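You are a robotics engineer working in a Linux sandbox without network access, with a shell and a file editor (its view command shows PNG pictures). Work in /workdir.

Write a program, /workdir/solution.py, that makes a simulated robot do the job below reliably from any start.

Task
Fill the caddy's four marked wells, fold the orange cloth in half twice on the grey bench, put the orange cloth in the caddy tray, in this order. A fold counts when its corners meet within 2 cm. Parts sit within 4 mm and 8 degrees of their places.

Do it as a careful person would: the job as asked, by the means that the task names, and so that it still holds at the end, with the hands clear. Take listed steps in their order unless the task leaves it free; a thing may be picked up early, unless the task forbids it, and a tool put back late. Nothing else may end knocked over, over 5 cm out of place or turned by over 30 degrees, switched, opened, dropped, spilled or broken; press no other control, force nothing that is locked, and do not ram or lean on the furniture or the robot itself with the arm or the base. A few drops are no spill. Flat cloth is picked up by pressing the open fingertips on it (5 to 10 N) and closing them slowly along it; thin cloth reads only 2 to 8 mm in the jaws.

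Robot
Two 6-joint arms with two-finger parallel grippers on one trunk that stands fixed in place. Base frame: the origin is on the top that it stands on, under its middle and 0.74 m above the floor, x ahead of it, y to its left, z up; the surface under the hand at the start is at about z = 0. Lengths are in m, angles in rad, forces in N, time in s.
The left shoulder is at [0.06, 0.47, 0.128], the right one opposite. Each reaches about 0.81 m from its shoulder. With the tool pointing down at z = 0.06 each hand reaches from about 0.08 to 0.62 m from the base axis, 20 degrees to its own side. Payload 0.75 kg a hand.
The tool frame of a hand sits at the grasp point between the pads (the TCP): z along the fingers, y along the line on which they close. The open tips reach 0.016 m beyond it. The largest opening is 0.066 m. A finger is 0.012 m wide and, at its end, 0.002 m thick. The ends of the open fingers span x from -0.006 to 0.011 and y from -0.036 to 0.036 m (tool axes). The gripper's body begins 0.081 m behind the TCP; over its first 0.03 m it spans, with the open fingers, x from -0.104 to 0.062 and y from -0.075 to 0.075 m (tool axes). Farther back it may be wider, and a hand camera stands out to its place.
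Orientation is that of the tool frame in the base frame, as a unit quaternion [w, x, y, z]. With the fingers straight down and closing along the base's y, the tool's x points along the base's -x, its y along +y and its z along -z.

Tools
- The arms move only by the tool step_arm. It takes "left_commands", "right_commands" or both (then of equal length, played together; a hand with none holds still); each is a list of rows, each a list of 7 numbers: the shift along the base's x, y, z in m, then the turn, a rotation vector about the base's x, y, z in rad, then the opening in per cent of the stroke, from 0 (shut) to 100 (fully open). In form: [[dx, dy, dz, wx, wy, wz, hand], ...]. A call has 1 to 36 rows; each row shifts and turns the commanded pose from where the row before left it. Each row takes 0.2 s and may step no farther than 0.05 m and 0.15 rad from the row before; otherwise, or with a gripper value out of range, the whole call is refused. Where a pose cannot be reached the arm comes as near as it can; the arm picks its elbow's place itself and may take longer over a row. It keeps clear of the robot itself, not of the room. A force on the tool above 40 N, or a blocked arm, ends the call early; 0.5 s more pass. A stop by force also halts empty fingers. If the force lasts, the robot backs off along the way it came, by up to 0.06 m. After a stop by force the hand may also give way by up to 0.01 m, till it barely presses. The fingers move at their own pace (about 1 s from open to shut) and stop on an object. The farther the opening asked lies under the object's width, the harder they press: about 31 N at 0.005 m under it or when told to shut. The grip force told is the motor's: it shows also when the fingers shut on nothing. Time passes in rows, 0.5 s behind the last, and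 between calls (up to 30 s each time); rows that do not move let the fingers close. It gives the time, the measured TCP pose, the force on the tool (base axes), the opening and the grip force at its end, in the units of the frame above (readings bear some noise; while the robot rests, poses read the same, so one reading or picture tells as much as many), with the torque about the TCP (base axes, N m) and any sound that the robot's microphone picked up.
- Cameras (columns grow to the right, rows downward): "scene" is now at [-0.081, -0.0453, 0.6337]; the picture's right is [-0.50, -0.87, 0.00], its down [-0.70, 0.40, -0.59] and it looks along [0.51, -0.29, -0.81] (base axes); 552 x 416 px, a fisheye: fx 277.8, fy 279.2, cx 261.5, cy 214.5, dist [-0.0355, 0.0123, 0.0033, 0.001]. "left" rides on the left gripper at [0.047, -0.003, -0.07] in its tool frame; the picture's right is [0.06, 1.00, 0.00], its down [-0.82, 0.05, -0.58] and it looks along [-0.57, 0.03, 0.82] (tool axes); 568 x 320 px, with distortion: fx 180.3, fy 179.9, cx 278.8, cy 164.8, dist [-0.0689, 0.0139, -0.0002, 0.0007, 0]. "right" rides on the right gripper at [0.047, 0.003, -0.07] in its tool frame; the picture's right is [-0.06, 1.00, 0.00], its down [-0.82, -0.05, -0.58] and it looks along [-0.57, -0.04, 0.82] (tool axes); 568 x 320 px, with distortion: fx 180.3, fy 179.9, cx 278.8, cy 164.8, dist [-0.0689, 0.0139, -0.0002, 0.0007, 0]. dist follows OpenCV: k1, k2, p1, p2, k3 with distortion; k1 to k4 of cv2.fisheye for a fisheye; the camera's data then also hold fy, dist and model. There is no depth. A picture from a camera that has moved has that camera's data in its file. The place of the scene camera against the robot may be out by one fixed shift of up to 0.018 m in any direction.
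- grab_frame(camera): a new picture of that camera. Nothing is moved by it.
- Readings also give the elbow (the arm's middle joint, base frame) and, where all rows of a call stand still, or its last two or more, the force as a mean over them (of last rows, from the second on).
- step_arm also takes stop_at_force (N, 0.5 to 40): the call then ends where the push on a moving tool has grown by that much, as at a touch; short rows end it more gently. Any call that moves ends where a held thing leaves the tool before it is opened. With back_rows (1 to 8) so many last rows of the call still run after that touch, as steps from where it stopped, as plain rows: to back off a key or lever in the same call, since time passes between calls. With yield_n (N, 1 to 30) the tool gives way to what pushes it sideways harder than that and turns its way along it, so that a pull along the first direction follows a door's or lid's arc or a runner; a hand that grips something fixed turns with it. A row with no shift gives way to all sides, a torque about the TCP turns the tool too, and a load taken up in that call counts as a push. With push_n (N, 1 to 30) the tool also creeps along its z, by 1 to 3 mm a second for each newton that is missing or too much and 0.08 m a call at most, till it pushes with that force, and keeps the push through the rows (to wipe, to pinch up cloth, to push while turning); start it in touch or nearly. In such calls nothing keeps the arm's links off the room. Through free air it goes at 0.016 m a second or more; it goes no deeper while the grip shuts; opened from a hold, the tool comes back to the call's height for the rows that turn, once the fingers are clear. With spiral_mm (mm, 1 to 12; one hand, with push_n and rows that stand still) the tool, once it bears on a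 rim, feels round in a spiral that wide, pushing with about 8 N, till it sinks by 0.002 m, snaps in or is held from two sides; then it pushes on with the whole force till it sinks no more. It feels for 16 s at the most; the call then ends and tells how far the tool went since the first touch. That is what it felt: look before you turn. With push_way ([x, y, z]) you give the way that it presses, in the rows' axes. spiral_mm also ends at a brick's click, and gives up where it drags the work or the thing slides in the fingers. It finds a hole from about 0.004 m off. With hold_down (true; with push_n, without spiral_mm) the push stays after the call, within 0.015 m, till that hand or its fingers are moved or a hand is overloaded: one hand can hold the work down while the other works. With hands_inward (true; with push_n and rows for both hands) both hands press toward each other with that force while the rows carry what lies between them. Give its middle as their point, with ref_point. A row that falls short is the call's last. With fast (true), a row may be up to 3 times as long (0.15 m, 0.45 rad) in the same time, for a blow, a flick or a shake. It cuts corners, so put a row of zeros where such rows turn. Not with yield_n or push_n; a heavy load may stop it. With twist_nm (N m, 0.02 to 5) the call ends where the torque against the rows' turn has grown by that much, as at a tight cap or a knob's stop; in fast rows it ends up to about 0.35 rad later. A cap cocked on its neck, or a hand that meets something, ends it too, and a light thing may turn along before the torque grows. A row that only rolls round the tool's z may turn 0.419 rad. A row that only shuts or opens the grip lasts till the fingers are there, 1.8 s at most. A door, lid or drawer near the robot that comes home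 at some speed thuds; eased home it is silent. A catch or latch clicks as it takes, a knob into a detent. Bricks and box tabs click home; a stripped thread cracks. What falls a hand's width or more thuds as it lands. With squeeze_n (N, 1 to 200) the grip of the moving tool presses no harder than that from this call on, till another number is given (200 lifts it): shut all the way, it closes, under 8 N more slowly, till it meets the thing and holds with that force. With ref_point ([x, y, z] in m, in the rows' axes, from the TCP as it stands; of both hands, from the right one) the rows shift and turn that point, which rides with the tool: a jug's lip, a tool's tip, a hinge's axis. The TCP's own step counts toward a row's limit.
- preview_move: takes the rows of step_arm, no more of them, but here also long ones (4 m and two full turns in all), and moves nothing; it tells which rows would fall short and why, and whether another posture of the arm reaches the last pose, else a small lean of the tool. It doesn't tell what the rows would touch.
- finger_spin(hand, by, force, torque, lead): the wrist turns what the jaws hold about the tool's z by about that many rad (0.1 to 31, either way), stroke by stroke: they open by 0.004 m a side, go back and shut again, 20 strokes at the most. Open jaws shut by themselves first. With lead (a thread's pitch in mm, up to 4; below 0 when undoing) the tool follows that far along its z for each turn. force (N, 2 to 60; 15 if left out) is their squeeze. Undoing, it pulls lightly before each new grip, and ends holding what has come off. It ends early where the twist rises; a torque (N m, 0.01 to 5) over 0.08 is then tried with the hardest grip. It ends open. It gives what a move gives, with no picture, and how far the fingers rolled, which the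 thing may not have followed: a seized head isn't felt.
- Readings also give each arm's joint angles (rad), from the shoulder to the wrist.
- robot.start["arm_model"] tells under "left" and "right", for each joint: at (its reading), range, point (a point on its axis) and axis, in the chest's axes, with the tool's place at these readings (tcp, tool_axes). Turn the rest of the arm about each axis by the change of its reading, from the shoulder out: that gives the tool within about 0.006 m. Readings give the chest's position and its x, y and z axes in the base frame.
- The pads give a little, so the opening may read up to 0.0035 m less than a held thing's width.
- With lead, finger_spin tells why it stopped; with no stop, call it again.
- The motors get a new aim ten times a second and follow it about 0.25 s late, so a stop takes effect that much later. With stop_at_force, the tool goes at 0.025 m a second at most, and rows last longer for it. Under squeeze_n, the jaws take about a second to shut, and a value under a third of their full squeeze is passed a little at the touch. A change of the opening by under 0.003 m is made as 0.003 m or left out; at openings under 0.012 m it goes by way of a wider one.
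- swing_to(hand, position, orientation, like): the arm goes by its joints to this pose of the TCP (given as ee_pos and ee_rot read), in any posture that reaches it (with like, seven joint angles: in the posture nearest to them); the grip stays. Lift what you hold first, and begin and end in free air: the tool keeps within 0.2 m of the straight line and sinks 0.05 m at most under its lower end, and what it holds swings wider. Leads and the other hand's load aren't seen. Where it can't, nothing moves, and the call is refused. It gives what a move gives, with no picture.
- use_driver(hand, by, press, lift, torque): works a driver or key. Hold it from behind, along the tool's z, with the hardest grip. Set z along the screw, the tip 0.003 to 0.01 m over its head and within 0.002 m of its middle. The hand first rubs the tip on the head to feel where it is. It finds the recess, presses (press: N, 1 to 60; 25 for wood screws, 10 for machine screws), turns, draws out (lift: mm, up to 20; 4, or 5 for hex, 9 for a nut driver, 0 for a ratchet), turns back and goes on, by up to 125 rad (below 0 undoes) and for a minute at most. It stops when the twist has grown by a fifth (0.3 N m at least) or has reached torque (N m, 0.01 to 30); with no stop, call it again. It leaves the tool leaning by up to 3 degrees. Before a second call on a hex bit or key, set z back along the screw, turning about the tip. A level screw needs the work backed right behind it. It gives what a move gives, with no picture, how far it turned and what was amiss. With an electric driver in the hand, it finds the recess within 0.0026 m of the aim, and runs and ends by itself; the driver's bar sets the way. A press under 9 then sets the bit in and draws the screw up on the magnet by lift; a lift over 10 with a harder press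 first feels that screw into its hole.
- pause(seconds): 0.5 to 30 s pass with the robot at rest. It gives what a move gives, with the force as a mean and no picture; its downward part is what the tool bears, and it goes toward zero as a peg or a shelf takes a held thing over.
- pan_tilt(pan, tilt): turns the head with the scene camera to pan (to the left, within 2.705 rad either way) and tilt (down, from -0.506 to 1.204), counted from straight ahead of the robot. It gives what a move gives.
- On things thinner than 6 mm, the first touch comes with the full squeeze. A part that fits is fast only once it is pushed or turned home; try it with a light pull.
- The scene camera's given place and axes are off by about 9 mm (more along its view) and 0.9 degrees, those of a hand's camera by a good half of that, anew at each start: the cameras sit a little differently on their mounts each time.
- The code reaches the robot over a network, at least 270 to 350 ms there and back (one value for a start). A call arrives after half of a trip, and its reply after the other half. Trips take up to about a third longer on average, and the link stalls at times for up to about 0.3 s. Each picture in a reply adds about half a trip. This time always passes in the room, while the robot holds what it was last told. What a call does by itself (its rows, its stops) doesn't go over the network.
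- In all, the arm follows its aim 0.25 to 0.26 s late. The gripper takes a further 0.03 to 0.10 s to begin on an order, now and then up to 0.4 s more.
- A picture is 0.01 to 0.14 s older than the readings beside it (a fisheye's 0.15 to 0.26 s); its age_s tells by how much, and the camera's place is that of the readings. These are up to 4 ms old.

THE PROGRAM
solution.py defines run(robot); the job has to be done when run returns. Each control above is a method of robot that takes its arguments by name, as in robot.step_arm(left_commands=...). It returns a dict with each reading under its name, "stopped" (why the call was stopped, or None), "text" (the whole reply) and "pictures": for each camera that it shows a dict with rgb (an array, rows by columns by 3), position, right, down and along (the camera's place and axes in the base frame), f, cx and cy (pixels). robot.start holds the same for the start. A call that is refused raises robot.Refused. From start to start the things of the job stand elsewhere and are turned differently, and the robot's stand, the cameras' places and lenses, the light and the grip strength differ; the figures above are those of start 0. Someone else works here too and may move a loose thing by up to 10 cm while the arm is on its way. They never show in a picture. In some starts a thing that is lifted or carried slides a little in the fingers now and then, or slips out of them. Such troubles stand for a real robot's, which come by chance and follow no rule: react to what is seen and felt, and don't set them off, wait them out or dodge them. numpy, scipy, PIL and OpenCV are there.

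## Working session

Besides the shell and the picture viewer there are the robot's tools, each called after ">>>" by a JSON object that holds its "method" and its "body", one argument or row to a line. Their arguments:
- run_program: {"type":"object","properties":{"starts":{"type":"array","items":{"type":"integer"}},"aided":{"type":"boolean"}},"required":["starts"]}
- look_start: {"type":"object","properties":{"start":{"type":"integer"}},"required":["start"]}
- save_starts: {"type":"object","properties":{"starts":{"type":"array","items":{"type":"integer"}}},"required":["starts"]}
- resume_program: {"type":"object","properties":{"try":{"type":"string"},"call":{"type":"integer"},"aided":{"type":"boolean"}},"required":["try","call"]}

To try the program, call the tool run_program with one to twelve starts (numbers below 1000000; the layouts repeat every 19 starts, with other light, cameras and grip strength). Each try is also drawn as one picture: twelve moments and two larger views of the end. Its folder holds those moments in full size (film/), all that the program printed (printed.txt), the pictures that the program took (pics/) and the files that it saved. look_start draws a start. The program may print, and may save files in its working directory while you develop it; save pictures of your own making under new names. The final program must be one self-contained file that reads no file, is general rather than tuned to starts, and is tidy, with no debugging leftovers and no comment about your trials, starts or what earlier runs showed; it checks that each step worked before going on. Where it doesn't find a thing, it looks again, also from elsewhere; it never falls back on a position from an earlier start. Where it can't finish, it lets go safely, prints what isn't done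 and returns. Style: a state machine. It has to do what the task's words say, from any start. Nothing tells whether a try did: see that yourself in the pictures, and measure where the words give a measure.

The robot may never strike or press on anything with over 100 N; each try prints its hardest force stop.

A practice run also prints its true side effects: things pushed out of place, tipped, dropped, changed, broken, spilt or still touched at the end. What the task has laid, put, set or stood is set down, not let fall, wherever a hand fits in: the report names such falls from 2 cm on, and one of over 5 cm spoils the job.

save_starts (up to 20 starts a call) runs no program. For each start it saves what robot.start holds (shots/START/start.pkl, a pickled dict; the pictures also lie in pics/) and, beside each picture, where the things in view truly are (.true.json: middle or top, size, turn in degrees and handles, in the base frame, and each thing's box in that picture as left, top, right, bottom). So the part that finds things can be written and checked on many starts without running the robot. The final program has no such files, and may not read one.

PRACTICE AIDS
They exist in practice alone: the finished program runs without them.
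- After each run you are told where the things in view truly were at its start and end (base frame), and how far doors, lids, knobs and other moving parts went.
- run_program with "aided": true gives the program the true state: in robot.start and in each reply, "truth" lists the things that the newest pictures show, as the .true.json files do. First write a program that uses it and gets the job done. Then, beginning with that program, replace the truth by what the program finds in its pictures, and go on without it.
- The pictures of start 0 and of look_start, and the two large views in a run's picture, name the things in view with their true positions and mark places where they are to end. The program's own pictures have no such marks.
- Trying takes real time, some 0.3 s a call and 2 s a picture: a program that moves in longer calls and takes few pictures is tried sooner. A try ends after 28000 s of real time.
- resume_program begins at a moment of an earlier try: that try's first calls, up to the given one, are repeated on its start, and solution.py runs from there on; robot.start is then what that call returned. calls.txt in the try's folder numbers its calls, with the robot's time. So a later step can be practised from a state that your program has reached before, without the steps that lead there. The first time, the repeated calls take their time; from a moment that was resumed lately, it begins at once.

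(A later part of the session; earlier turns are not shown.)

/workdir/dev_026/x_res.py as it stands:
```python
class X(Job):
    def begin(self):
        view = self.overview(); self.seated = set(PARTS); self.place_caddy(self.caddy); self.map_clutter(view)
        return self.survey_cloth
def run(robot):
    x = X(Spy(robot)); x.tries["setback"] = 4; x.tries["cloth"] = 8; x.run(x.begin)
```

```bash
cd /workdir; ls; wc -l dev/*.py solution.py; cat dev/p9_fold.py
```

```text
dev
dev_021
dev_026
dev_039
old
pics
runs
shots
solution.py
start0
tmp
    28 dev/e1.py
    33 dev/e2.py
   116 dev/lib0.py
   230 dev/p1_base.py
   338 dev/p2_vision.py
   208 dev/p3_arms.py
    68 dev/p4_parts.py
   181 dev/p5_cloth.py
    46 dev/p7_dbg.py
   424 dev/p8_job.py
   477 dev/p9_fold.py
    30 dev/x_air.py
    53 dev/x_c.py
    42 dev/x_cr.py
    67 dev/x_d.py
    15 dev/x_drop.py
    65 dev/x_edge.py
    54 dev/x_fast.py
    87 dev/x_flip.py
   223 dev/x_fold.py
    36 dev/x_iron.py
    26 dev/x_lay.py
    61 dev/x_mid.py
    48 dev/x_mid2.py
    48 dev/x_one.py
    31 dev/x_p2.py
    63 dev/x_pinch.py
    56 dev/x_rel.py
     9 dev/x_res.py
   112 dev/x_scoop.py
    47 dev/x_two.py
  1991 solution.py
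  5313 total
# ---------------------------------------------------------------- the cloth's part of the job

AHEAD, LEFT = way(0.0), way(np.pi / 2)
NEAR, MIDDLE, FAR = 0.15, 0.365, 0.62       # along the lane in which the cloth is worked
# Ways of the fingertips that hold the cloth, as distance from the lane's middle and height: to hang it up, to lay
# its lower half down, to come back over that half, and to lay all of it down.
HANG = ((-0.175, 0.31), (-0.175, 0.29))
TRAIL = ((-0.175, 0.27), (-0.115, 0.24), (-0.025, 0.215), (0.075, 0.125), (0.115, 0.11))
RETURN = ((0.075, 0.125), (0.03, 0.095), (0.005, 0.05))
SPREAD = ((0.175, 0.31), (0.175, 0.27), (0.055, 0.22), (-0.085, 0.07), (-0.122, 0.04), (-0.13, 0.015))
CLOSING = np.linspace(JAWS, 0.0, 9)[1:]     # the openings of a pinch, row by row
CLOTH_TRIES = 24

# For each fold: how far a pinch draws a corner in, the fingertips' height when they let go, how far short of the
# lower corners they do so, and how far to the side. The outer layer loses that much on its way round the next fold.
Fold = namedtuple("Fold", "gather height short aside")
FOLDS = (Fold(0.004, 0.015, 0.026, 0.007), Fold(0.008, 0.021, 0.02, 0.0))
Hold = namedtuple("Hold", "origin along span")      # both hands hold an edge; the cloth lay farther along the track
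Lead = namedtuple("Lead", "edge goal facing depth")     # to bring the edge of a folded cloth to a goal, facing a way


class Job(Wells):

    def __init__(self, robot):
        super().__init__(robot)
        self.tilts = {hand: [] for hand in HANDS}
        self.drift = np.zeros(3)        # where the hands find the cloth against where the scene camera has it
        self.lane = None
        self.outline = self.plans = self.lead = self.hold = self.insets = self.targets = None
        self.way_back = None            # the state that lays the held cloth down again after a setback
        self.creases = []               # for each fold made, the way that its crease faces
        self.drags = []                 # from where to where corners have been dragged since the cloth was lifted

    # ------------------------------------------------------------ seeing the cloth

    def see_cloth(self):
        """Takes the cloth's outline from the scene camera, and finds the strip of bench that has most room for it."""
        view = self.overview()
        self.map_clutter(view, but_cloth=True)
        view.free = ~np.any([part.cover(view, pose, 0.01) for part, pose in self.parts.items()], 0)
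        view.origin = view.origin + self.drift
        self.outline = Outline(view, np.array([0.36, 0.12, 0.0]), 0.36, 0.002)
        show(self.outline, self.outline.corners(), name="s")  #D
        self.clutter[:, :2] += self.drift[:2]
        self.place_caddy(Caddy(self.caddy.origin + self.drift, self.caddy.axes))
        obstacles = self.obstacles()
        beside = obstacles[(obstacles[:, 0] > 0.15) & (obstacles[:, 0] < 0.54)]
        ys = np.arange(0.0, 0.17, 0.005)
        room = (np.abs(beside[:, 1] - ys[:, None]) - beside[:, 2]).min(1)
        self.lane = ys[np.argmax(np.minimum(room, 0.2) - 0.01 * ys)]
        log("lane", self.lane, room.max(), self.drift)  #D

    def see_corner(self, hand, corner, reach):
        """The corner as a hand's camera shows it, within reach of where it was expected."""
        outline = Outline(self.arms.look(hand), corner.tip, 0.11, 0.001)
        found = outline.corners(0.035) if corner.score > VAGUE else [
            corner._replace(tip=point) for point in outline.points[outline.seen]]
        found = [c for c in found if np.linalg.norm(c.tip - corner.tip) < reach and c.inward @ corner.inward > 0.7]
        show(outline, found[:3], [corner.tip], "h")  #D
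        if not found:
            raise Setback("the cloth's corner is not where it was")
        return max(found, key=lambda c: c.score - np.linalg.norm(c.tip - corner.tip) / reach)

    def sight(self, plans):
        """Looks at each hand's corner from two heights. How the corner seems to shift tells how the hand truly leans."""
        arms, sighted = self.arms, {}
        self.reach_for({hand: (pinch_at(plan)[0] + 0.1 * plan.axes[:, 2] / plan.axes[2, 2], plan.axes)
                        for hand, plan in plans.items()}, STROKE)
        far = {hand: plan._replace(corner=self.see_corner(hand, plan.corner, 0.05)) for hand, plan in plans.items()}
        heights = {hand: arms.pose[hand][0][2] for hand in plans}
        arms.move({hand: [(pinch_at(plan)[0] + 0.025 * UP, plan.axes)] for hand, plan in far.items()}, 0.025, 1.0)
        for hand, (cost, before, axes) in far.items():
            corner = self.see_corner(hand, before, 0.02)
            slope = (before.tip - corner.tip) / (heights[hand] - arms.pose[hand][0][2])
            across = axes[:, 1] @ turn(outward(hand, corner.tip) * UP)
            if min(before.score, corner.score) > 0.4 and np.linalg.norm(slope) < 0.15:
                self.tilts[hand].append((across, slope @ axes[:, 1]))
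            tilt = self.tilt(hand, corner.tip, axes)
            log("corner", hand, round(before.score, 2), round(corner.score, 2), corner.tip, "off", (1000 * (corner.tip - plans[hand].corner.tip)).round(), "vis %.1f used %.1f" % (np.degrees(slope @ axes[:, 1]), np.degrees(tilt @ axes[:, 1])), "true", near_truth(corner.tip))  #D
            corner = corner._replace(tip=corner.tip - 0.025 * tilt)
            sighted[hand] = Pinch(cost, corner, turn(np.cross(tilt, UP)) @ axes)
        self.drift += 0.5 * np.mean([sighted[hand].corner.tip - plans[hand].corner.tip for hand in plans], 0)
        return sighted

    def tilt(self, hand, point, axes):
        """How a hand truly leans along the line of its jaws, from its sightings; later ones count more."""
        rows = np.array([np.r_[across[:2], slope] for across, slope in self.tilts[hand]]).reshape(-1, 3)
        rows = np.vstack([rows * 0.7 ** np.arange(len(rows))[::-1, None], 0.15 * np.eye(2, 3)])
        across = axes[:, 1] @ turn(outward(hand, point) * UP)
        return np.linalg.lstsq(rows[:, :2], rows[:, 2], rcond=None)[0] @ across[:2] * axes[:, 1]

    def see_targets(self, guesses, reach):
        """Finds the corners of the lower half, for the held ones to meet; gives how far apart they are."""
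        self.targets = {hand: self.see_corner(hand, guess._replace(score=1.0), reach) for hand, guess in guesses.items()}
        span = np.linalg.norm(self.targets["left"].tip - self.targets["right"].tip)
        log("LOWER", round(1000 * span), [(round(c.score, 2), near_truth(c.tip)) for c in self.targets.values()])  #D
        return span

    # ------------------------------------------------------------ handling the cloth

    def reach_for(self, goals, opening):
        """Takes each hand, its jaws that far open, to a pose over whatever stands between."""
        paths = {}
        for hand, goal in goals.items():
            self.arms.opening[hand] = opening
            poses = route(hand, self.arms.pose[hand], goal, hand_points(STROKE), self.obstacles())
            paths[hand] = poses + poses[-1:] * (4 - len(poses))
        self.arms.move(paths, 0.045)

    def slide(self, paths, force):
        """Presses the fingertips on the cloth at each path's first pose and draws it along through the others."""
        arms = self.arms
        arms.move({hand: [(poses[0][0] + 0.009 * UP, poses[0][1])] for hand, poses in paths.items()}, 0.02, 1.0)
        arms.touch(paths, force)
        arms.move({hand: [(level(point, arms.aim[hand][0][2]), axes) for point, axes in poses[1:]]
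                   for hand, poses in paths.items()}, 0.015, 0.0, push_n=force, push_way=[0, 0, -1])
        arms.aim.update({hand: arms.pose[hand] for hand in paths})
        arms.shift({hand: 0.08 * UP for hand in paths}, 0.03)

    def pinch(self, poses, advances):
        """Gathers the cloth between the fingertips, while each hand advances by so much."""
        arms = self.arms
        goals = {hand: tcp + 0.007 * UP for hand, (tcp, _) in poses.items()}
        arms.opening.update({hand: JAWS for hand in poses})
        arms.move({hand: [(goals[hand], axes)] for hand, (_, axes) in poses.items()}, 0.01, 1.0)
        arms.settle(goals, np.zeros(3), np.array([0.003, 0.003, 0.006]))
        arms.touch(poses, 7)
        for hand in poses: log("touch", hand, (1000 * (arms.pose[hand][0] - poses[hand][0]) @ poses[hand][1]).round(1))  #D
        for _ in range(4):
            ramp = CLOSING[CLOSING < max(0.004, min(map(arms.gap, poses)) - 0.003)]
            try:
                arms.press({hand: ramp for hand in poses}, 7, shifts={
                    hand: np.tile(advance / len(CLOSING), (len(ramp), 1)) for hand, advance in advances.items()})
                break
            except Setback:
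                pass
        for hand in poses: log("closed", hand, (1000 * (arms.pose[hand][0] - poses[hand][0]) @ poses[hand][1]).round(1), arms.gap(hand))  #D

    def pinch_edge(self):
        """Pinches both ends of the planned edge and peels it off the bench; gives the pinches and their spots."""
        arms, plans = self.arms, self.sight(self.plans)
        T("before")  #D
        self.pinch({hand: pinch_at(plan, BITE + 0.004 * self.tries["layer"]) for hand, plan in plans.items()},
                   {hand: JAWS / 2 * sweep_of(plan) for hand, plan in plans.items()})
        spots, gather = {hand: level(arms.point(hand, TIP)) for hand in HANDS}, FOLDS[len(self.creases)].gather
        self.insets = {hand: (spots[hand] - plan.corner.tip) @ facing(plan.axes) - gather for hand, plan in plans.items()}
        arms.shift({hand: 0.035 * UP + 0.02 * sweep_of(plan) for hand, plan in plans.items()}, 0.015)
        T("peeled"); log("PINCH", round(1000 * np.linalg.norm(spots["left"] - spots["right"])), self.insets, [round(p.corner.score, 2) for p in plans.values()])  #D
        try:
            self.check_hold(HANDS)
            if self.creases:
                self.check_bare("left", plans["left"])
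        except Setback:
            arms.shift({hand: -0.016 * UP - 0.03 * sweep_of(plan) for hand, plan in plans.items()}, 0.01)
            self.let_go({hand: -sweep_of(plan) for hand, plan in plans.items()})
            raise
        return plans, spots["left"], spots["right"]

    def check_hold(self, hands):
        for hand in hands: log("HOLD", hand, self.arms.gap(hand), self.arms.squeeze(hand), near_truth(self.arms.point(hand, TIP)))  #D
        if not all(self.arms.gap(hand) > 0.0006 and self.arms.squeeze(hand) > 2.5 for hand in hands):
            raise Setback("the cloth is not in the fingers")

    def check_bare(self, hand, plan):
        """Looks whether a layer has stayed behind where a corner was taken up."""
        view = self.arms.look(hand)
        snap(view, "w")  #D
        spots = view.project([plan.corner.tip + a * sweep_of(plan) + b * facing(plan.axes)
                              for a, b in product(np.linspace(0.0, 0.035, 8), np.linspace(0.0, 0.06, 13))])
        log("BARE", view.holds(view.mask("orange") & view.free, spots).mean(), view.holds(view.free, spots).mean())  #D
        if view.holds(view.mask("orange") & view.free, spots).mean() > 0.1:
            self.tries["layer"] += 1
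            raise Setback("a layer of the cloth has stayed behind")

    def carry_edge(self, stations, step, **options):
        """Takes the edge that both hands hold along its track, through stations of distance and height."""
        origin, along, span = self.hold
        poses = [abreast(origin + distance * along + height * UP, along, span) for distance, height in stations]
        self.arms.move({hand: [pose[hand] for pose in poses] for hand in HANDS}, step, **options)

    def lower_edge(self, stations):
        """Takes the held edge through these stations and exactly to the last."""
        self.carry_edge(stations, 0.01, trust=1.0)
        self.arms.settle({hand: self.arms.aim[hand][0] for hand in HANDS}, np.zeros(3), np.array([0.002, 0.002, 0.003]))
        T("down"); log("  tips", [self.arms.point(h, TIP) for h in HANDS], [self.arms.gap(h) for h in HANDS])  #D

    def let_go(self, outs):
        """Opens each pinch toward the cloth's edge, which unrolls from the fingers, and lifts the hands."""
        self.way_back = None
        self.arms.work_jaws({hand: np.linspace(0.01, JAWS, 6) for hand in outs},
                            {hand: np.tile(JAWS / 12 * out, (6, 1)) for hand, out in outs.items()})
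        T("opened")  #D
        self.arms.shift({hand: 0.06 * UP for hand in outs}, 0.03)

    # ------------------------------------------------------------ deciding what the cloth needs

    def survey_cloth(self):
        self.tries["cloth"] += 1
        self.see_cloth()
        log("AREA", round(self.outline.area / SIDE ** 2, 2), len(self.creases), [(round(s.flaw), round(1000 * s.span)) for s in self.outline.sides()], [(round(float(e.flaw), 1), round(np.degrees(bearing(e.out)))) for e in self.outline.hems(9)[:2]]); T("survey")  #D
        while self.creases and not self.outline.is_folded(len(self.creases)):
            log("UNDONE")  #D
            self.creases.pop()
        if self.tries["cloth"] > CLOTH_TRIES:
            return None
        return (self.judge_open, self.judge_strip, self.judge_square)[len(self.creases)]

    def judge_open(self):
        """A cloth that shows a whole side is taken up by it. Any other is dragged, or lifted by a part of a side."""
        dragged = len(self.drags) >= (1 if self.tries["lift"] else 3)
        for edge in self.outline.hems() + (self.outline.stretches()[:3] if dragged else []):
            self.plans = pinch_pair(edge, self.obstacles())
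            if self.plans:
                log("PAIR", round(edge.flaw, 1), round(1000 * edge.span), round(np.degrees(bearing(edge.out))), [(round(p.cost, 1), round(np.degrees(bearing(facing(p.axes)))), round(np.degrees(lean_of(p.axes)))) for p in self.plans.values()])  #D
                return self.lift_cloth
        return self.drag_cloth

    def judge_strip(self):
        """The strip is folded from the end that, facing the robot, has the first crease on the right."""
        sides, obstacles = self.outline.sides(), self.obstacles()
        end = max(sides, key=lambda side: side.out @ np.cross(self.creases[0], UP))
        along = unit(sides[[side is end for side in sides].index(True) - 2].middle - end.middle)
        self.lead = Lead(end._replace(out=-along), None, -AHEAD, SIDE)
        log("ENDCOST", end_cost(end.middle, along, obstacles), end.middle, along)  #D
        if along[0] > 0.85 and end_cost(end.middle, along, obstacles) < 4:
            poses = abreast(end.middle, along, 0.085)
            self.plans = {hand: Pinch(0.0, corner, poses[hand][1]) for hand, corner in zip(HANDS, (end.left, end.right))}
            return self.lift_strip
        goals = np.array([[x, self.lane - y, 0.0] for y in (0.0, 0.03, 0.06) for x in np.arange(0.13, 0.32, 0.01)])
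        costs = np.minimum([end_cost(goal, AHEAD, obstacles) for goal in goals], 10).reshape(3, -1)
        self.lead = self.lead._replace(goal=goals[gaussian_filter1d(costs, 2.0, mode="constant", cval=10).argmin()])
        return self.turn_strip

    def judge_square(self):
        """The folded cloth is brought up beside the tray, its last crease first."""
        edge = max(self.outline.sides(), key=lambda side: side.out @ self.creases[V["lead"]])
        pull = self.caddy.axes[:, 0] * -np.sign(self.caddy.axes[1, 0])
        self.lead = Lead(edge, level(self.caddy.at(Caddy.TRAY)) - 0.17 * pull, pull, SIDE / 2)
        ready = edge.out @ pull > 0.95 and np.linalg.norm(edge.middle - self.lead.goal) < 0.04
        return self.carry_cloth if ready else self.turn_square

    # ------------------------------------------------------------ opening the cloth

    def drag_cloth(self):
        """Drags a corner along the bench to an end of the lane, which draws the cloth open."""
        arms, hand, middle, options = self.arms, "left", self.outline.middle, []
        ends = [corner.tip for hem in self.outline.hems() for corner in (hem.left, hem.right)]
        for corner, far in product(self.outline.corners(), (False, True)):
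            goal = np.array([FAR, self.lane, 0.0] if far else [NEAR, min(self.lane, 0.06), 0.0])
            gain = np.linalg.norm(goal - middle) - np.linalg.norm(corner.tip - middle)
            out = unit(corner.tip - middle) @ unit(goal - middle)
            useful = not self.drags if far else any(np.allclose(corner.tip, end) for end in ends)
            repeats = sum(np.linalg.norm(np.r_[corner.tip, goal] - drag) < 0.05 for drag in self.drags)
            cost = 2 * (1 - out) ** 2 - 5 * corner.score - 50 * min(gain, 0.15) - 4 * useful + 4 * repeats
            cost += 20 * (np.linalg.norm(goal - corner.tip) < (0.18 if far else 0.05))
            options.append((cost, corner, goal))
        _, corner, goal = min(options, key=first)
        self.drags.append(np.r_[corner.tip, goal])
        log("DRAG", round(corner.score, 2), corner.tip, goal)  #D
        plan = Pinch(0.0, corner, tool_axes(outward(hand, corner.tip)))
        try:
            plan = self.sight({hand: plan})[hand]
        except Setback:
            pass
        spot = plan.corner.tip + 0.018 * plan.corner.inward - plan.axes @ TIP
        arms.opening[hand] = 0.004
        arms.move({hand: [(spot + 0.05 * UP, plan.axes)]}, 0.02, 1.0, rest=4)
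        self.slide({hand: [(spot, plan.axes), (goal, plan.axes)]}, 5)
        return self.survey_cloth

    def lift_cloth(self):
        """Takes the open cloth up by an edge and draws that taut. Only a whole side will do for the fold."""
        self.tries["lift"] += 1
        self.drags = []
        plans, left, right = self.pinch_edge()
        span, most = np.linalg.norm(left - right), SIDE - sum(self.insets.values()) - 0.003
        score = min(plan.corner.score for plan in plans.values())
        ripples = 0.0 if score <= VAGUE or span < most - 0.06 else 0.03 if score > 0.3 else 0.012
        sense = np.sign(np.cross(sweep_of(plans["left"]), left - right)[2])
        self.raise_edge(Hold(level([MIDDLE, self.lane]), sense * AHEAD, min(span + ripples, most)),
                        (left + right) / 2 + 0.06 * sweep_of(plans["left"]))
        whole = ripples and span + ripples > most - 0.004 * self.tries["lift"]
        return self.lay_half if whole else self.spread_cloth

    def lift_strip(self):
        """Takes the strip up by both layers of its end."""
        _, left, right = self.pinch_edge()
        self.creases = [-LEFT]
        self.raise_edge(Hold(level([MIDDLE, self.lane]), AHEAD, np.linalg.norm(left - right)), left + 0.06 * AHEAD)
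        return self.lay_half

    def raise_edge(self, hold, place):
        """Brings the held edge over the lane, near a place."""
        self.hold, self.way_back, self.tries["lay"] = hold, self.spread_cloth, 0
        self.carry_edge([(np.clip((place - hold.origin) @ hold.along, -0.14, 0.1), 0.18)], 0.025)

    def spread_cloth(self):
        """Lays all of the hanging cloth down again."""
        come = (self.arms.point("left", TIP) - self.hold.origin) @ self.hold.along
        self.carry_edge([(come, 0.2), SPREAD[0]], 0.035, rest=6)
        self.carry_edge(SPREAD[1:-2], 0.02)
        self.lower_edge(SPREAD[-2:])
        self.let_go({hand: -self.hold.along for hand in HANDS})
        return self.survey_cloth

    # ------------------------------------------------------------ folding

    def lay_half(self):
        """Lays the hanging cloth's lower half face down, and looks whether its corners have come to lie flat."""
        arms, along, guesses = self.arms, self.hold.along, {}
        self.tries["lay"] += 1
        self.carry_edge(HANG, 0.035, rest=6)
        self.check_hold(HANDS)
        T("hang")  #D
        self.carry_edge(TRAIL + RETURN, 0.02)
        T("short")  #D
        self.check_hold(HANDS)
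        for hand in HANDS:
            tip, inside = level(arms.point(hand, TIP)), facing(arms.pose[hand][1])
            guesses[hand] = Corner(1.0, tip - 0.07 * along - self.insets[hand] * inside, unit(inside + along))
        leeway = 0.03 if self.creases else min(0.009 + 0.003 * self.tries["lift"], 0.025)
        try:
            flat = abs(self.see_targets(guesses, 0.06) - SIDE / 2 ** len(self.creases)) < leeway
            flat &= bool(self.creases) or min(c.score for c in self.targets.values()) > 0.35 / self.tries["lift"]
        except Setback:
            flat = False
        if flat:
            return self.close_fold
        self.carry_edge(RETURN[::-1], 0.03)
        return self.lay_half if self.tries["lay"] < 3 else self.spread_cloth

    def aim_fold(self):
        """The hold that lays the held corners on those of the lower half. Of the strip's, the open ones count most."""
        across = unit(self.targets["left"].tip - self.targets["right"].tip)
        along = np.cross(across, UP) * np.sign(self.hold.along[0])
        left = self.targets["left"].tip - self.insets["left"] * across
        right = self.targets["right"].tip + self.insets["right"] * across
        middle = left - self.hold.span / 2 * across if self.creases else (left + right) / 2
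        log("  targets", [c.tip for c in self.targets.values()], self.hold.span)  #D
        return Hold(middle + FOLDS[len(self.creases)].aside * np.cross(UP, along), along, self.hold.span)

    def close_fold(self):
        """Lowers the held corners onto the others, looking at these once more from close by, and lets go."""
        fold, track = FOLDS[len(self.creases)], self.hold
        self.hold = self.aim_fold()
        self.lower_edge([(fold.short + 0.014, 0.04), (fold.short + 0.006, fold.height + 0.004)])
        try:
            self.see_targets(self.targets, 0.02)
        except Setback:
            self.hold = track
            self.carry_edge(RETURN[::-1], 0.03)
            return self.lay_half if self.tries["lay"] < 3 else self.spread_cloth
        self.hold = self.aim_fold()
        self.lower_edge([(fold.short, fold.height)])
        self.let_go({hand: -self.hold.along for hand in HANDS})
        for h in HANDS: snap(self.arms.look(h), "w")  #D
        self.creases.append(self.hold.along)
        T("FOLD%d" % len(self.creases))  #D
        return self.survey_cloth

    # ------------------------------------------------------------ moving the folded cloth

    def course(self):
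        """The places of the folded cloth's middle and the ways that its leading edge faces, from here to the goal."""
        edge, goal, facing_there, depth = self.lead
        angle, shares = np.clip(wrap(bearing(facing_there) - bearing(edge.out)), -1.9, 1.9), np.linspace(0, 1, 7)
        begin, end = edge.middle - depth / 2 * edge.out, goal - depth / 2 * facing_there
        log("TURN", round(np.degrees(angle)), begin, end)  #D
        self.creases = [turn(angle * UP) @ crease for crease in self.creases]
        return begin + np.outer(shares ** 1.5, end - begin), np.array([turn(s * angle * UP) @ edge.out for s in shares])

    def press_path(self, hand, spots, outs):
        """The cost and poses of the best way for a hand to press on these spots, its jaws along these directions."""
        obstacles, options = self.obstacles(), []
        for flip, lean in product((np.pi / 2, -np.pi / 2), (0.0, 0.3, -0.3, 0.55, -0.55)):
            poses, costs = [], []
            for spot, out in zip(spots, outs):
                axes = tool_axes(bearing(out) + flip, lean)
                axes = turn(np.cross(self.tilt(hand, spot, axes), UP)) @ axes
                leant = within_reach(hand, spot - axes @ TIP, axes, 0.575)[1]
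                poses.append((spot - leant @ TIP, leant))
                costs.append(min(room_cost(hand, *poses[-1], obstacles), 20) + 10 * np.linalg.norm(turn_between(axes, leant)))
            wraps = np.abs(np.diff([spin_of(hand, pose) for pose in poses])).max() > 3
            options.append((max(costs) + np.mean(costs) + 2 * lean ** 2 + 50 * wraps, poses))
        return min(options, key=first)

    def shove(self, paths, opening, force):
        self.reach_for({hand: (poses[0][0] + 0.06 * UP, poses[0][1]) for hand, poses in paths.items()}, opening)
        self.slide(paths, force)

    def turn_strip(self):
        """Presses on the strip near both ends, and slides and turns it as a whole, keeping it taut."""
        (spots, outs), options = self.course(), []
        arms = np.linspace(0.092, 0.096, len(outs))[:, None] * outs
        for side in (1, -1):
            (left, right) = self.press_path("left", spots + side * arms, outs), self.press_path("right", spots - side * arms, outs)
            crossed = (side * outs[:, 1]).min() < -0.45 or not all(map(apart, left[1], right[1]))
            options.append((left[0] + right[0] + 50 * crossed, {"left": left[1], "right": right[1]}))
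        log("  costs", [round(o[0], 1) for o in options])  #D
        self.shove(min(options, key=first)[1], 0.004, 6)
        return self.survey_cloth

    def turn_square(self):
        """Presses the open fingers on the middle of the folded cloth, and slides and turns it as a whole."""
        spots, outs = self.course()
        cost, poses, hand = min(((*self.press_path(hand, spots, outs), hand) for hand in HANDS), key=first)
        log("  cost", hand, round(cost, 1))  #D
        self.shove({hand: poses}, STROKE, 8)
        return self.survey_cloth

    def carry_cloth(self):
        """Pinches the folded cloth's spine and draws it over the tray's wall."""
        arms, hand, edge, pull = self.arms, "right", self.lead.edge, self.lead.facing
        seen, error = self.caddy_seen, self.caddy_error
        if error:
            self.place_caddy(Caddy(level(seen.at(error.origin)), turn((seen.yaw + error.yaw) * UP)))
        tray, obstacles = level(self.caddy.at(Caddy.TRAY)), self.obstacles()
        middle, end = edge.middle, tray + V["end"] * pull
        cost, flip, lean = min((2 * lean ** 2 + sum(
            room_cost(hand, spot - axes @ TIP, axes, obstacles[obstacles[:, 3] > 0.03]) for spot in (middle, end)), flip, lean)
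            for flip, lean in product((np.pi / 2, -np.pi / 2), (0.0, 0.2, -0.2, 0.4, -0.4, 0.6))
            for axes in [tool_axes(bearing(pull) + flip, lean)])
        log("CARRY", tray, pull, cost, flip, lean)  #D
        axes = tool_axes(bearing(edge.out) + flip, lean)
        self.reach_for({hand: (middle + 0.08 * axes[:, 2] / axes[2, 2] - axes @ TIP, axes)}, STROKE)
        outline = Outline(arms.look(hand), middle, 0.16, 0.001)
        show(outline, outline.corners(), [middle], "h")  #D
        near = outline.points[outline.seen & (np.abs(np.cross(edge.out, outline.points - middle)[:, 2]) < 0.03)]
        middle = middle + ((near - middle) @ edge.out).max() * edge.out
        axes = turn(np.cross(self.tilt(hand, middle, axes), UP)) @ axes
        T("before")  #D
        self.pinch({hand: (middle - (V["bite"] - JAWS / 2) * edge.out - axes @ TIP, axes)}, {hand: -JAWS / 2 * edge.out})
        T("pinched"); snap(arms.look(hand), "w")  #D
        arms.shift({hand: 0.03 * UP}, 0.015)
        self.check_hold([hand])
        axes = turn(wrap(bearing(pull) - bearing(edge.out)) * UP) @ axes
        for point in (tray - 0.12 * pull + 0.042 * UP, tray - 0.03 * pull + 0.04 * UP, end + 0.025 * UP, end + 0.012 * UP):
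            arms.move({hand: [(point - axes @ TIP, axes)]}, 0.012, 1.0)
            T("carry")  #D
        snap(arms.look(hand), "w")  #D
        arms.work_jaws({hand: np.linspace(0.01, 0.04, 4)}, {hand: np.tile(0.005 * pull, (4, 1))})
        arms.shift({hand: 0.12 * UP}, 0.03)
        snap(arms.look(hand), "w")  #D
        self.park(); snap(arms.look("scene"), "v"); T("END"); log("TRAY", truth("caddy tray"), truth() and truth()["centre"], pull)  #D
        return None

    # ------------------------------------------------------------ setbacks

    def free_cloth(self):
        """Lays down whatever of the cloth is still held, and lets go."""
        arms, way_back, self.way_back = self.arms, self.way_back, None
        if way_back:
            return way_back
        shut = [hand for hand in HANDS if arms.opening[hand] == 0]
        if shut:
            arms.move({hand: [(level(arms.pose[hand][0], 0.04), arms.pose[hand][1])] for hand in shut}, 0.02)
            arms.grip({hand: 0.03 for hand in shut}, 3)
        arms.shift({hand: 0.06 * UP for hand in HANDS}, 0.03)
        return self.survey_cloth

    def run(self, state=None):
        state = state or self.survey
        began = time.time()  #D
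        while state and self.tries["setback"] < 10:
            if time.time() - began > 2300 and state == self.survey_cloth: break  #D
            log("== STATE", state.__name__, self.arms.reply["t"], self.move and self.move.part.name)  #D
            try:
                state = state()
            except Setback as setback:
                log("SETBACK", setback)  #D
                self.tries["setback"] += 1
                state = self.free_cloth if self.tries["cloth"] else self.recover


def run(robot):
    robot = Spy(robot)  #D
    Job(robot).run()
```

```bash
cd /workdir; cat dev/p5_cloth.py; cat x_res.py 2>/dev/null || cat dev/x_res.py tmp/x_res.py; cat tmp/rel.sh
```

```text
# ---------------------------------------------------------------- the cloth

SIDE = 0.275                # length of the cloth's edges
INSET = 0.018               # an edge is pinched this far from its end
BITE = 0.035                # the length of cloth that a pinch gathers
JAWS = 0.06                 # the opening at which a pinch begins
VAGUE = 0.05                # a corner with a score this low is no more than a point on an edge

Corner = namedtuple("Corner", "score tip inward")
Edge = namedtuple("Edge", "flaw left right middle span out")      # its corners as one sees them from outside
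Pinch = namedtuple("Pinch", "cost corner axes")


def fit_line(points):
    """The middle of the points, their direction from the first to the last, and how far they stray from it."""
    middle = points.mean(0)
    _, spread, axes = np.linalg.svd(points - middle, full_matrices=False)
    return middle, axes[0] * np.sign(axes[0] @ (points[-1] - points[0])), spread[1] / np.sqrt(len(points))


def crossing(a, along_a, b, along_b):
    return a + along_a * np.cross(b - a, along_b)[2] / (np.cross(along_a, along_b)[2] + 1e-12)


class Outline:
    """The cloth's outline on the bench as one picture shows it, counter-clockwise in even steps."""

    STEP = 0.002

    def __init__(self, view, middle, half, cell):
        self.plan = plan = Plan(middle, half, cell, 0.002)
        orange = np.uint8(plan.lay(view, view.mask("orange", 1.2) & view.free) > 0.5)
        contours = cv2.findContours(orange, cv2.RETR_EXTERNAL, cv2.CHAIN_APPROX_NONE)[0]
        contour = max(contours, key=cv2.contourArea, default=np.zeros((1, 1, 2), np.int32))
        self.area = cv2.contourArea(contour) * cell ** 2
        if self.area < 3e-4:
            raise Setback("the cloth is not in sight")
        points = gaussian_filter1d(plan.place(contour[::-1, 0]), 1.0, axis=0, mode="wrap")
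        length = np.r_[0, np.cumsum(np.linalg.norm(np.diff(points, axis=0), axis=1))]
        steps = np.arange(0, length[-1], self.STEP)
        self.points = np.c_[np.interp(steps, length, points[:, 0]), np.interp(steps, length, points[:, 1]), 0 * steps]
        clear = cv2.erode(np.uint8(view.free), np.ones((7, 7), np.uint8), borderValue=0)
        self.seen = view.holds(clear, view.project(self.points))
        self.seen &= np.abs(self.points - middle)[:, :2].max(1) < half - 3 * cell
        self.middle = level(plan.place(np.argwhere(plan.fill(self.points))[:, ::-1].mean(0)))
        self.view = view  #D

    def arm(self, index, side, length):
        """The outline that leads off a point to one side, as far as it is seen."""
        indices = (index + side * np.arange(2, int(length / self.STEP))) % len(self.points)
        return self.points[indices[np.cumprod(self.seen[indices]) > 0]]

    def corners(self, length=0.045):
        """The outline's tips, in its order; the score is near 1 for a sharp right angle between straight edges."""
        ahead, behind = (unit(np.roll(self.points, shift, axis=0) - self.points) for shift in (-7, 7))
        bend = np.arctan2(np.cross(-behind, ahead)[:, 2], (-behind * ahead).sum(1))
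        corners = []
        for index in np.flatnonzero((bend > 0.6) & (bend == maximum_filter1d(bend, 13, mode="wrap")) & self.seen):
            arms = [self.arm(index, side, length) for side in (1, -1)]
            if min(map(len, arms)) < 6:
                continue
            (a, along_a, stray_a), (b, along_b, stray_b) = map(fit_line, arms)
            tip, angle = crossing(a, along_a, b, along_b), np.arccos(np.clip(along_a @ along_b, -1, 1))
            blunt = np.linalg.norm(tip - self.points[index])
            flaws = np.array([(angle - 1.53) / 0.3, stray_a / 0.002, stray_b / 0.002, blunt / 0.007])
            tip = tip if blunt < 0.006 else self.points[index]
            corners.append(Corner(1 / (1 + flaws @ flaws), tip, unit(along_a + along_b)))
        return corners

    def edge(self, left, right):
        """The outline from one corner to another; the flaw is near 0 for a straight edge between square corners."""
        start, end = (np.linalg.norm(self.points - corner.tip, axis=1).argmin() for corner in (left, right))
        points = np.roll(self.points, -start, axis=0)[:(end - start) % len(self.points) + 1]
        along = unit(right.tip - left.tip)
        out = np.cross(along, UP)
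        bow = np.abs((points - left.tip) @ out).max()
        slants = np.arccos(np.clip([along @ left.inward, -along @ right.inward], -1, 1))
        flaw = (bow / 0.015) ** 2 + (((slants - 0.75) / 0.25) ** 2).sum() + 0.3 * (1 / left.score + 1 / right.score - 2)
        return Edge(flaw, left, right, (left.tip + right.tip) / 2, np.linalg.norm(right.tip - left.tip), out)

    def hems(self, limit=3.5):
        """The edges that seem to be a whole side of the cloth, best first. Ripples shorten an opened cloth's sides."""
        edges = [self.edge(*pair) for pair in permutations(self.corners(), 2)]
        slack = 0.03 if self.area > 0.75 * SIDE ** 2 else 0.018
        edges = [edge._replace(flaw=edge.flaw + max((edge.span - SIDE) / 0.015, (SIDE - edge.span) / slack) ** 2)
                 for edge in edges]
        return sorted((edge for edge in edges if edge.flaw < limit), key=first)

    def stretches(self):
        """The straight parts of the outline that begin at a corner; long ones from good corners first."""
        edges = []
        for corner, side in product(self.corners(), (1, -1)):
            points = self.arm(np.linalg.norm(self.points - corner.tip, axis=1).argmin(), side, 0.25)
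            while len(points) * self.STEP > 0.14 and fit_line(points)[2] > 0.004:
                points = points[:-3]
            if len(points) * self.STEP > 0.14:
                along = fit_line(points)[1]
                edge = self.edge(*(corner, Corner(VAGUE, points[-1], unit(side * np.cross(UP, along) - along)))[::side])
                edges.append(edge._replace(flaw=-corner.score - 3 * edge.span))
        return sorted(edges, key=first)

    def is_folded(self, times):
        """Whether the outline is that of the cloth folded in half once, or twice."""
        spans = np.sort([side.span for side in self.sides()])
        sizes = SIDE / np.array([2, 2, times, times])
        return (len(spans) == 4 and np.abs(spans / sizes - 1).max() < 0.3
                and abs(self.area / (sizes[0] * sizes[3]) - 1.02) < 0.24)

    def sides(self):
        """The edges of the largest figure with four of the corners, or none."""
        figures = combinations(self.corners(), 4)
        best = max(figures, key=lambda c: np.cross(c[2].tip - c[0].tip, c[3].tip - c[1].tip)[2], default=())
        return [self.edge(*pair) for pair in zip(best, best[1:] + best[:1])]


def facing(axes):
    """The way that a hand's camera faces."""
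    return unit(np.cross(axes[:, 1], UP))


def sweep_of(plan):
    """The way into the cloth along the line of the jaws."""
    jaws = unit(level(plan.axes[:, 1]))
    return jaws * np.sign(jaws @ plan.corner.inward)


def pinch_at(plan, bite=BITE):
    """The pose with one fingertip on the cloth beside the corner and the other on the bench beyond the edge.

    A leaning finger stands on one end of its tip."""
    toe = TIP + [np.clip(-0.025 * plan.axes[2, 0], -0.005, 0.005), 0, 0]
    return plan.corner.tip + INSET * facing(plan.axes) + (bite - JAWS / 2) * sweep_of(plan) - plan.axes @ toe, plan.axes


def lean_for(span):
    """How far the hands lean apart so that their bodies keep clear of each other, with the fingertips that near."""
    return np.interp(span, (0.09, 0.15, 0.22), (0.62, 0.42, 0.12))


def room_cost(hand, tcp, axes, obstacles):
    """Lower for more room round the open hand and a more natural posture; infinite where it cannot be done."""
    if not (reachable(hand, tcp, axes, 0.58) and reachable(hand, tcp + 0.03 * UP, axes)):
        return np.inf
    near = np.vstack([obstacles[np.linalg.norm(obstacles[:, :2] - tcp[:2], axis=1) < 0.22], POLE])
    room = clearance(tcp + hand_points(STROKE) @ axes.T, near)
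    return 0.3 * spin_of(hand, (tcp, axes)) ** 2 + max(0.0, 0.02 - room) ** 2 / 1e-4 if room > 0.003 else np.inf


def pinches(hand, corner, other, obstacles):
    """The ways to pinch an edge at one end, facing the other, with both fingertips on the bench."""
    plans = []
    for skew, lean in product((0.0, 0.25, -0.25), (0.0, 0.15, -0.15, 0.3, -0.3, 0.45, 0.6)):
        plan = Pinch(0.0, corner, tool_axes(bearing(other.tip - corner.tip) + skew, lean))
        cost = 16 * skew ** 2 + 3 * (lean - 0.1) ** 2 + room_cost(hand, *pinch_at(plan), obstacles)
        plans.append(plan._replace(cost=cost))
    return plans


def pinch_pair(edge, obstacles):
    """Pinches for both hands at an edge's ends, or None."""
    pairs = [(left.cost + right.cost, left, right) for a, b in ((edge.left, edge.right), (edge.right, edge.left))
             if unit(a.tip - b.tip)[1] > -0.15
             for left, right in product(pinches("left", a, b, obstacles), pinches("right", b, a, obstacles))]
    for cost, *plans in sorted(pairs, key=first):
        if cost < 6 and apart(*map(pinch_at, plans)):
            return dict(zip(HANDS, plans))
    return None


def abreast(middle, along, span):
    """The poses of both hands that hold an edge across a direction, their fingertips that far apart."""
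    left, poses = np.cross(UP, along) * np.sign(along[0]), {}
    for hand, outside in zip(HANDS, (left, -left)):
        axes = tool_axes(bearing(-outside), lean_for(span))
        poses[hand] = (middle + span / 2 * outside - axes @ TIP, axes)
    return poses


def end_cost(end, along, obstacles):
    """The cost of pinching this end of the strip with both hands."""
    return sum(room_cost(hand, *pose, obstacles) for hand, pose in abreast(end + 0.005 * along, along, 0.085).items())
class X(Job):
    def begin(self):
        self.park(); self.arms.head(0.0, 1.0); self.arms.look("scene")
        c, t = np.array(truth("teal caddy")["centre"]), np.array(truth("caddy tray")["top"])
        self.caddy = Caddy(level(c), turn((bearing(c - t) - np.pi / 2) * UP)); self.seated = set(PARTS)
        self.creases = V.get("creases", []); self.tries["cloth"] = V.get("cloth", 7); self.tries["setback"] = V.get("setbacks", 8)
        return self.survey_cloth
def run(robot):
    x = X(Spy(robot)); x.run(x.begin)
#!/bin/bash
cd /workdir; (cat dev/${2:-x_rel.py}; echo "V = $1") > tmp/x_v.py; dev/build.sh tmp/x_v.py; datecat: tmp/x_res.py: No such file or directory
```

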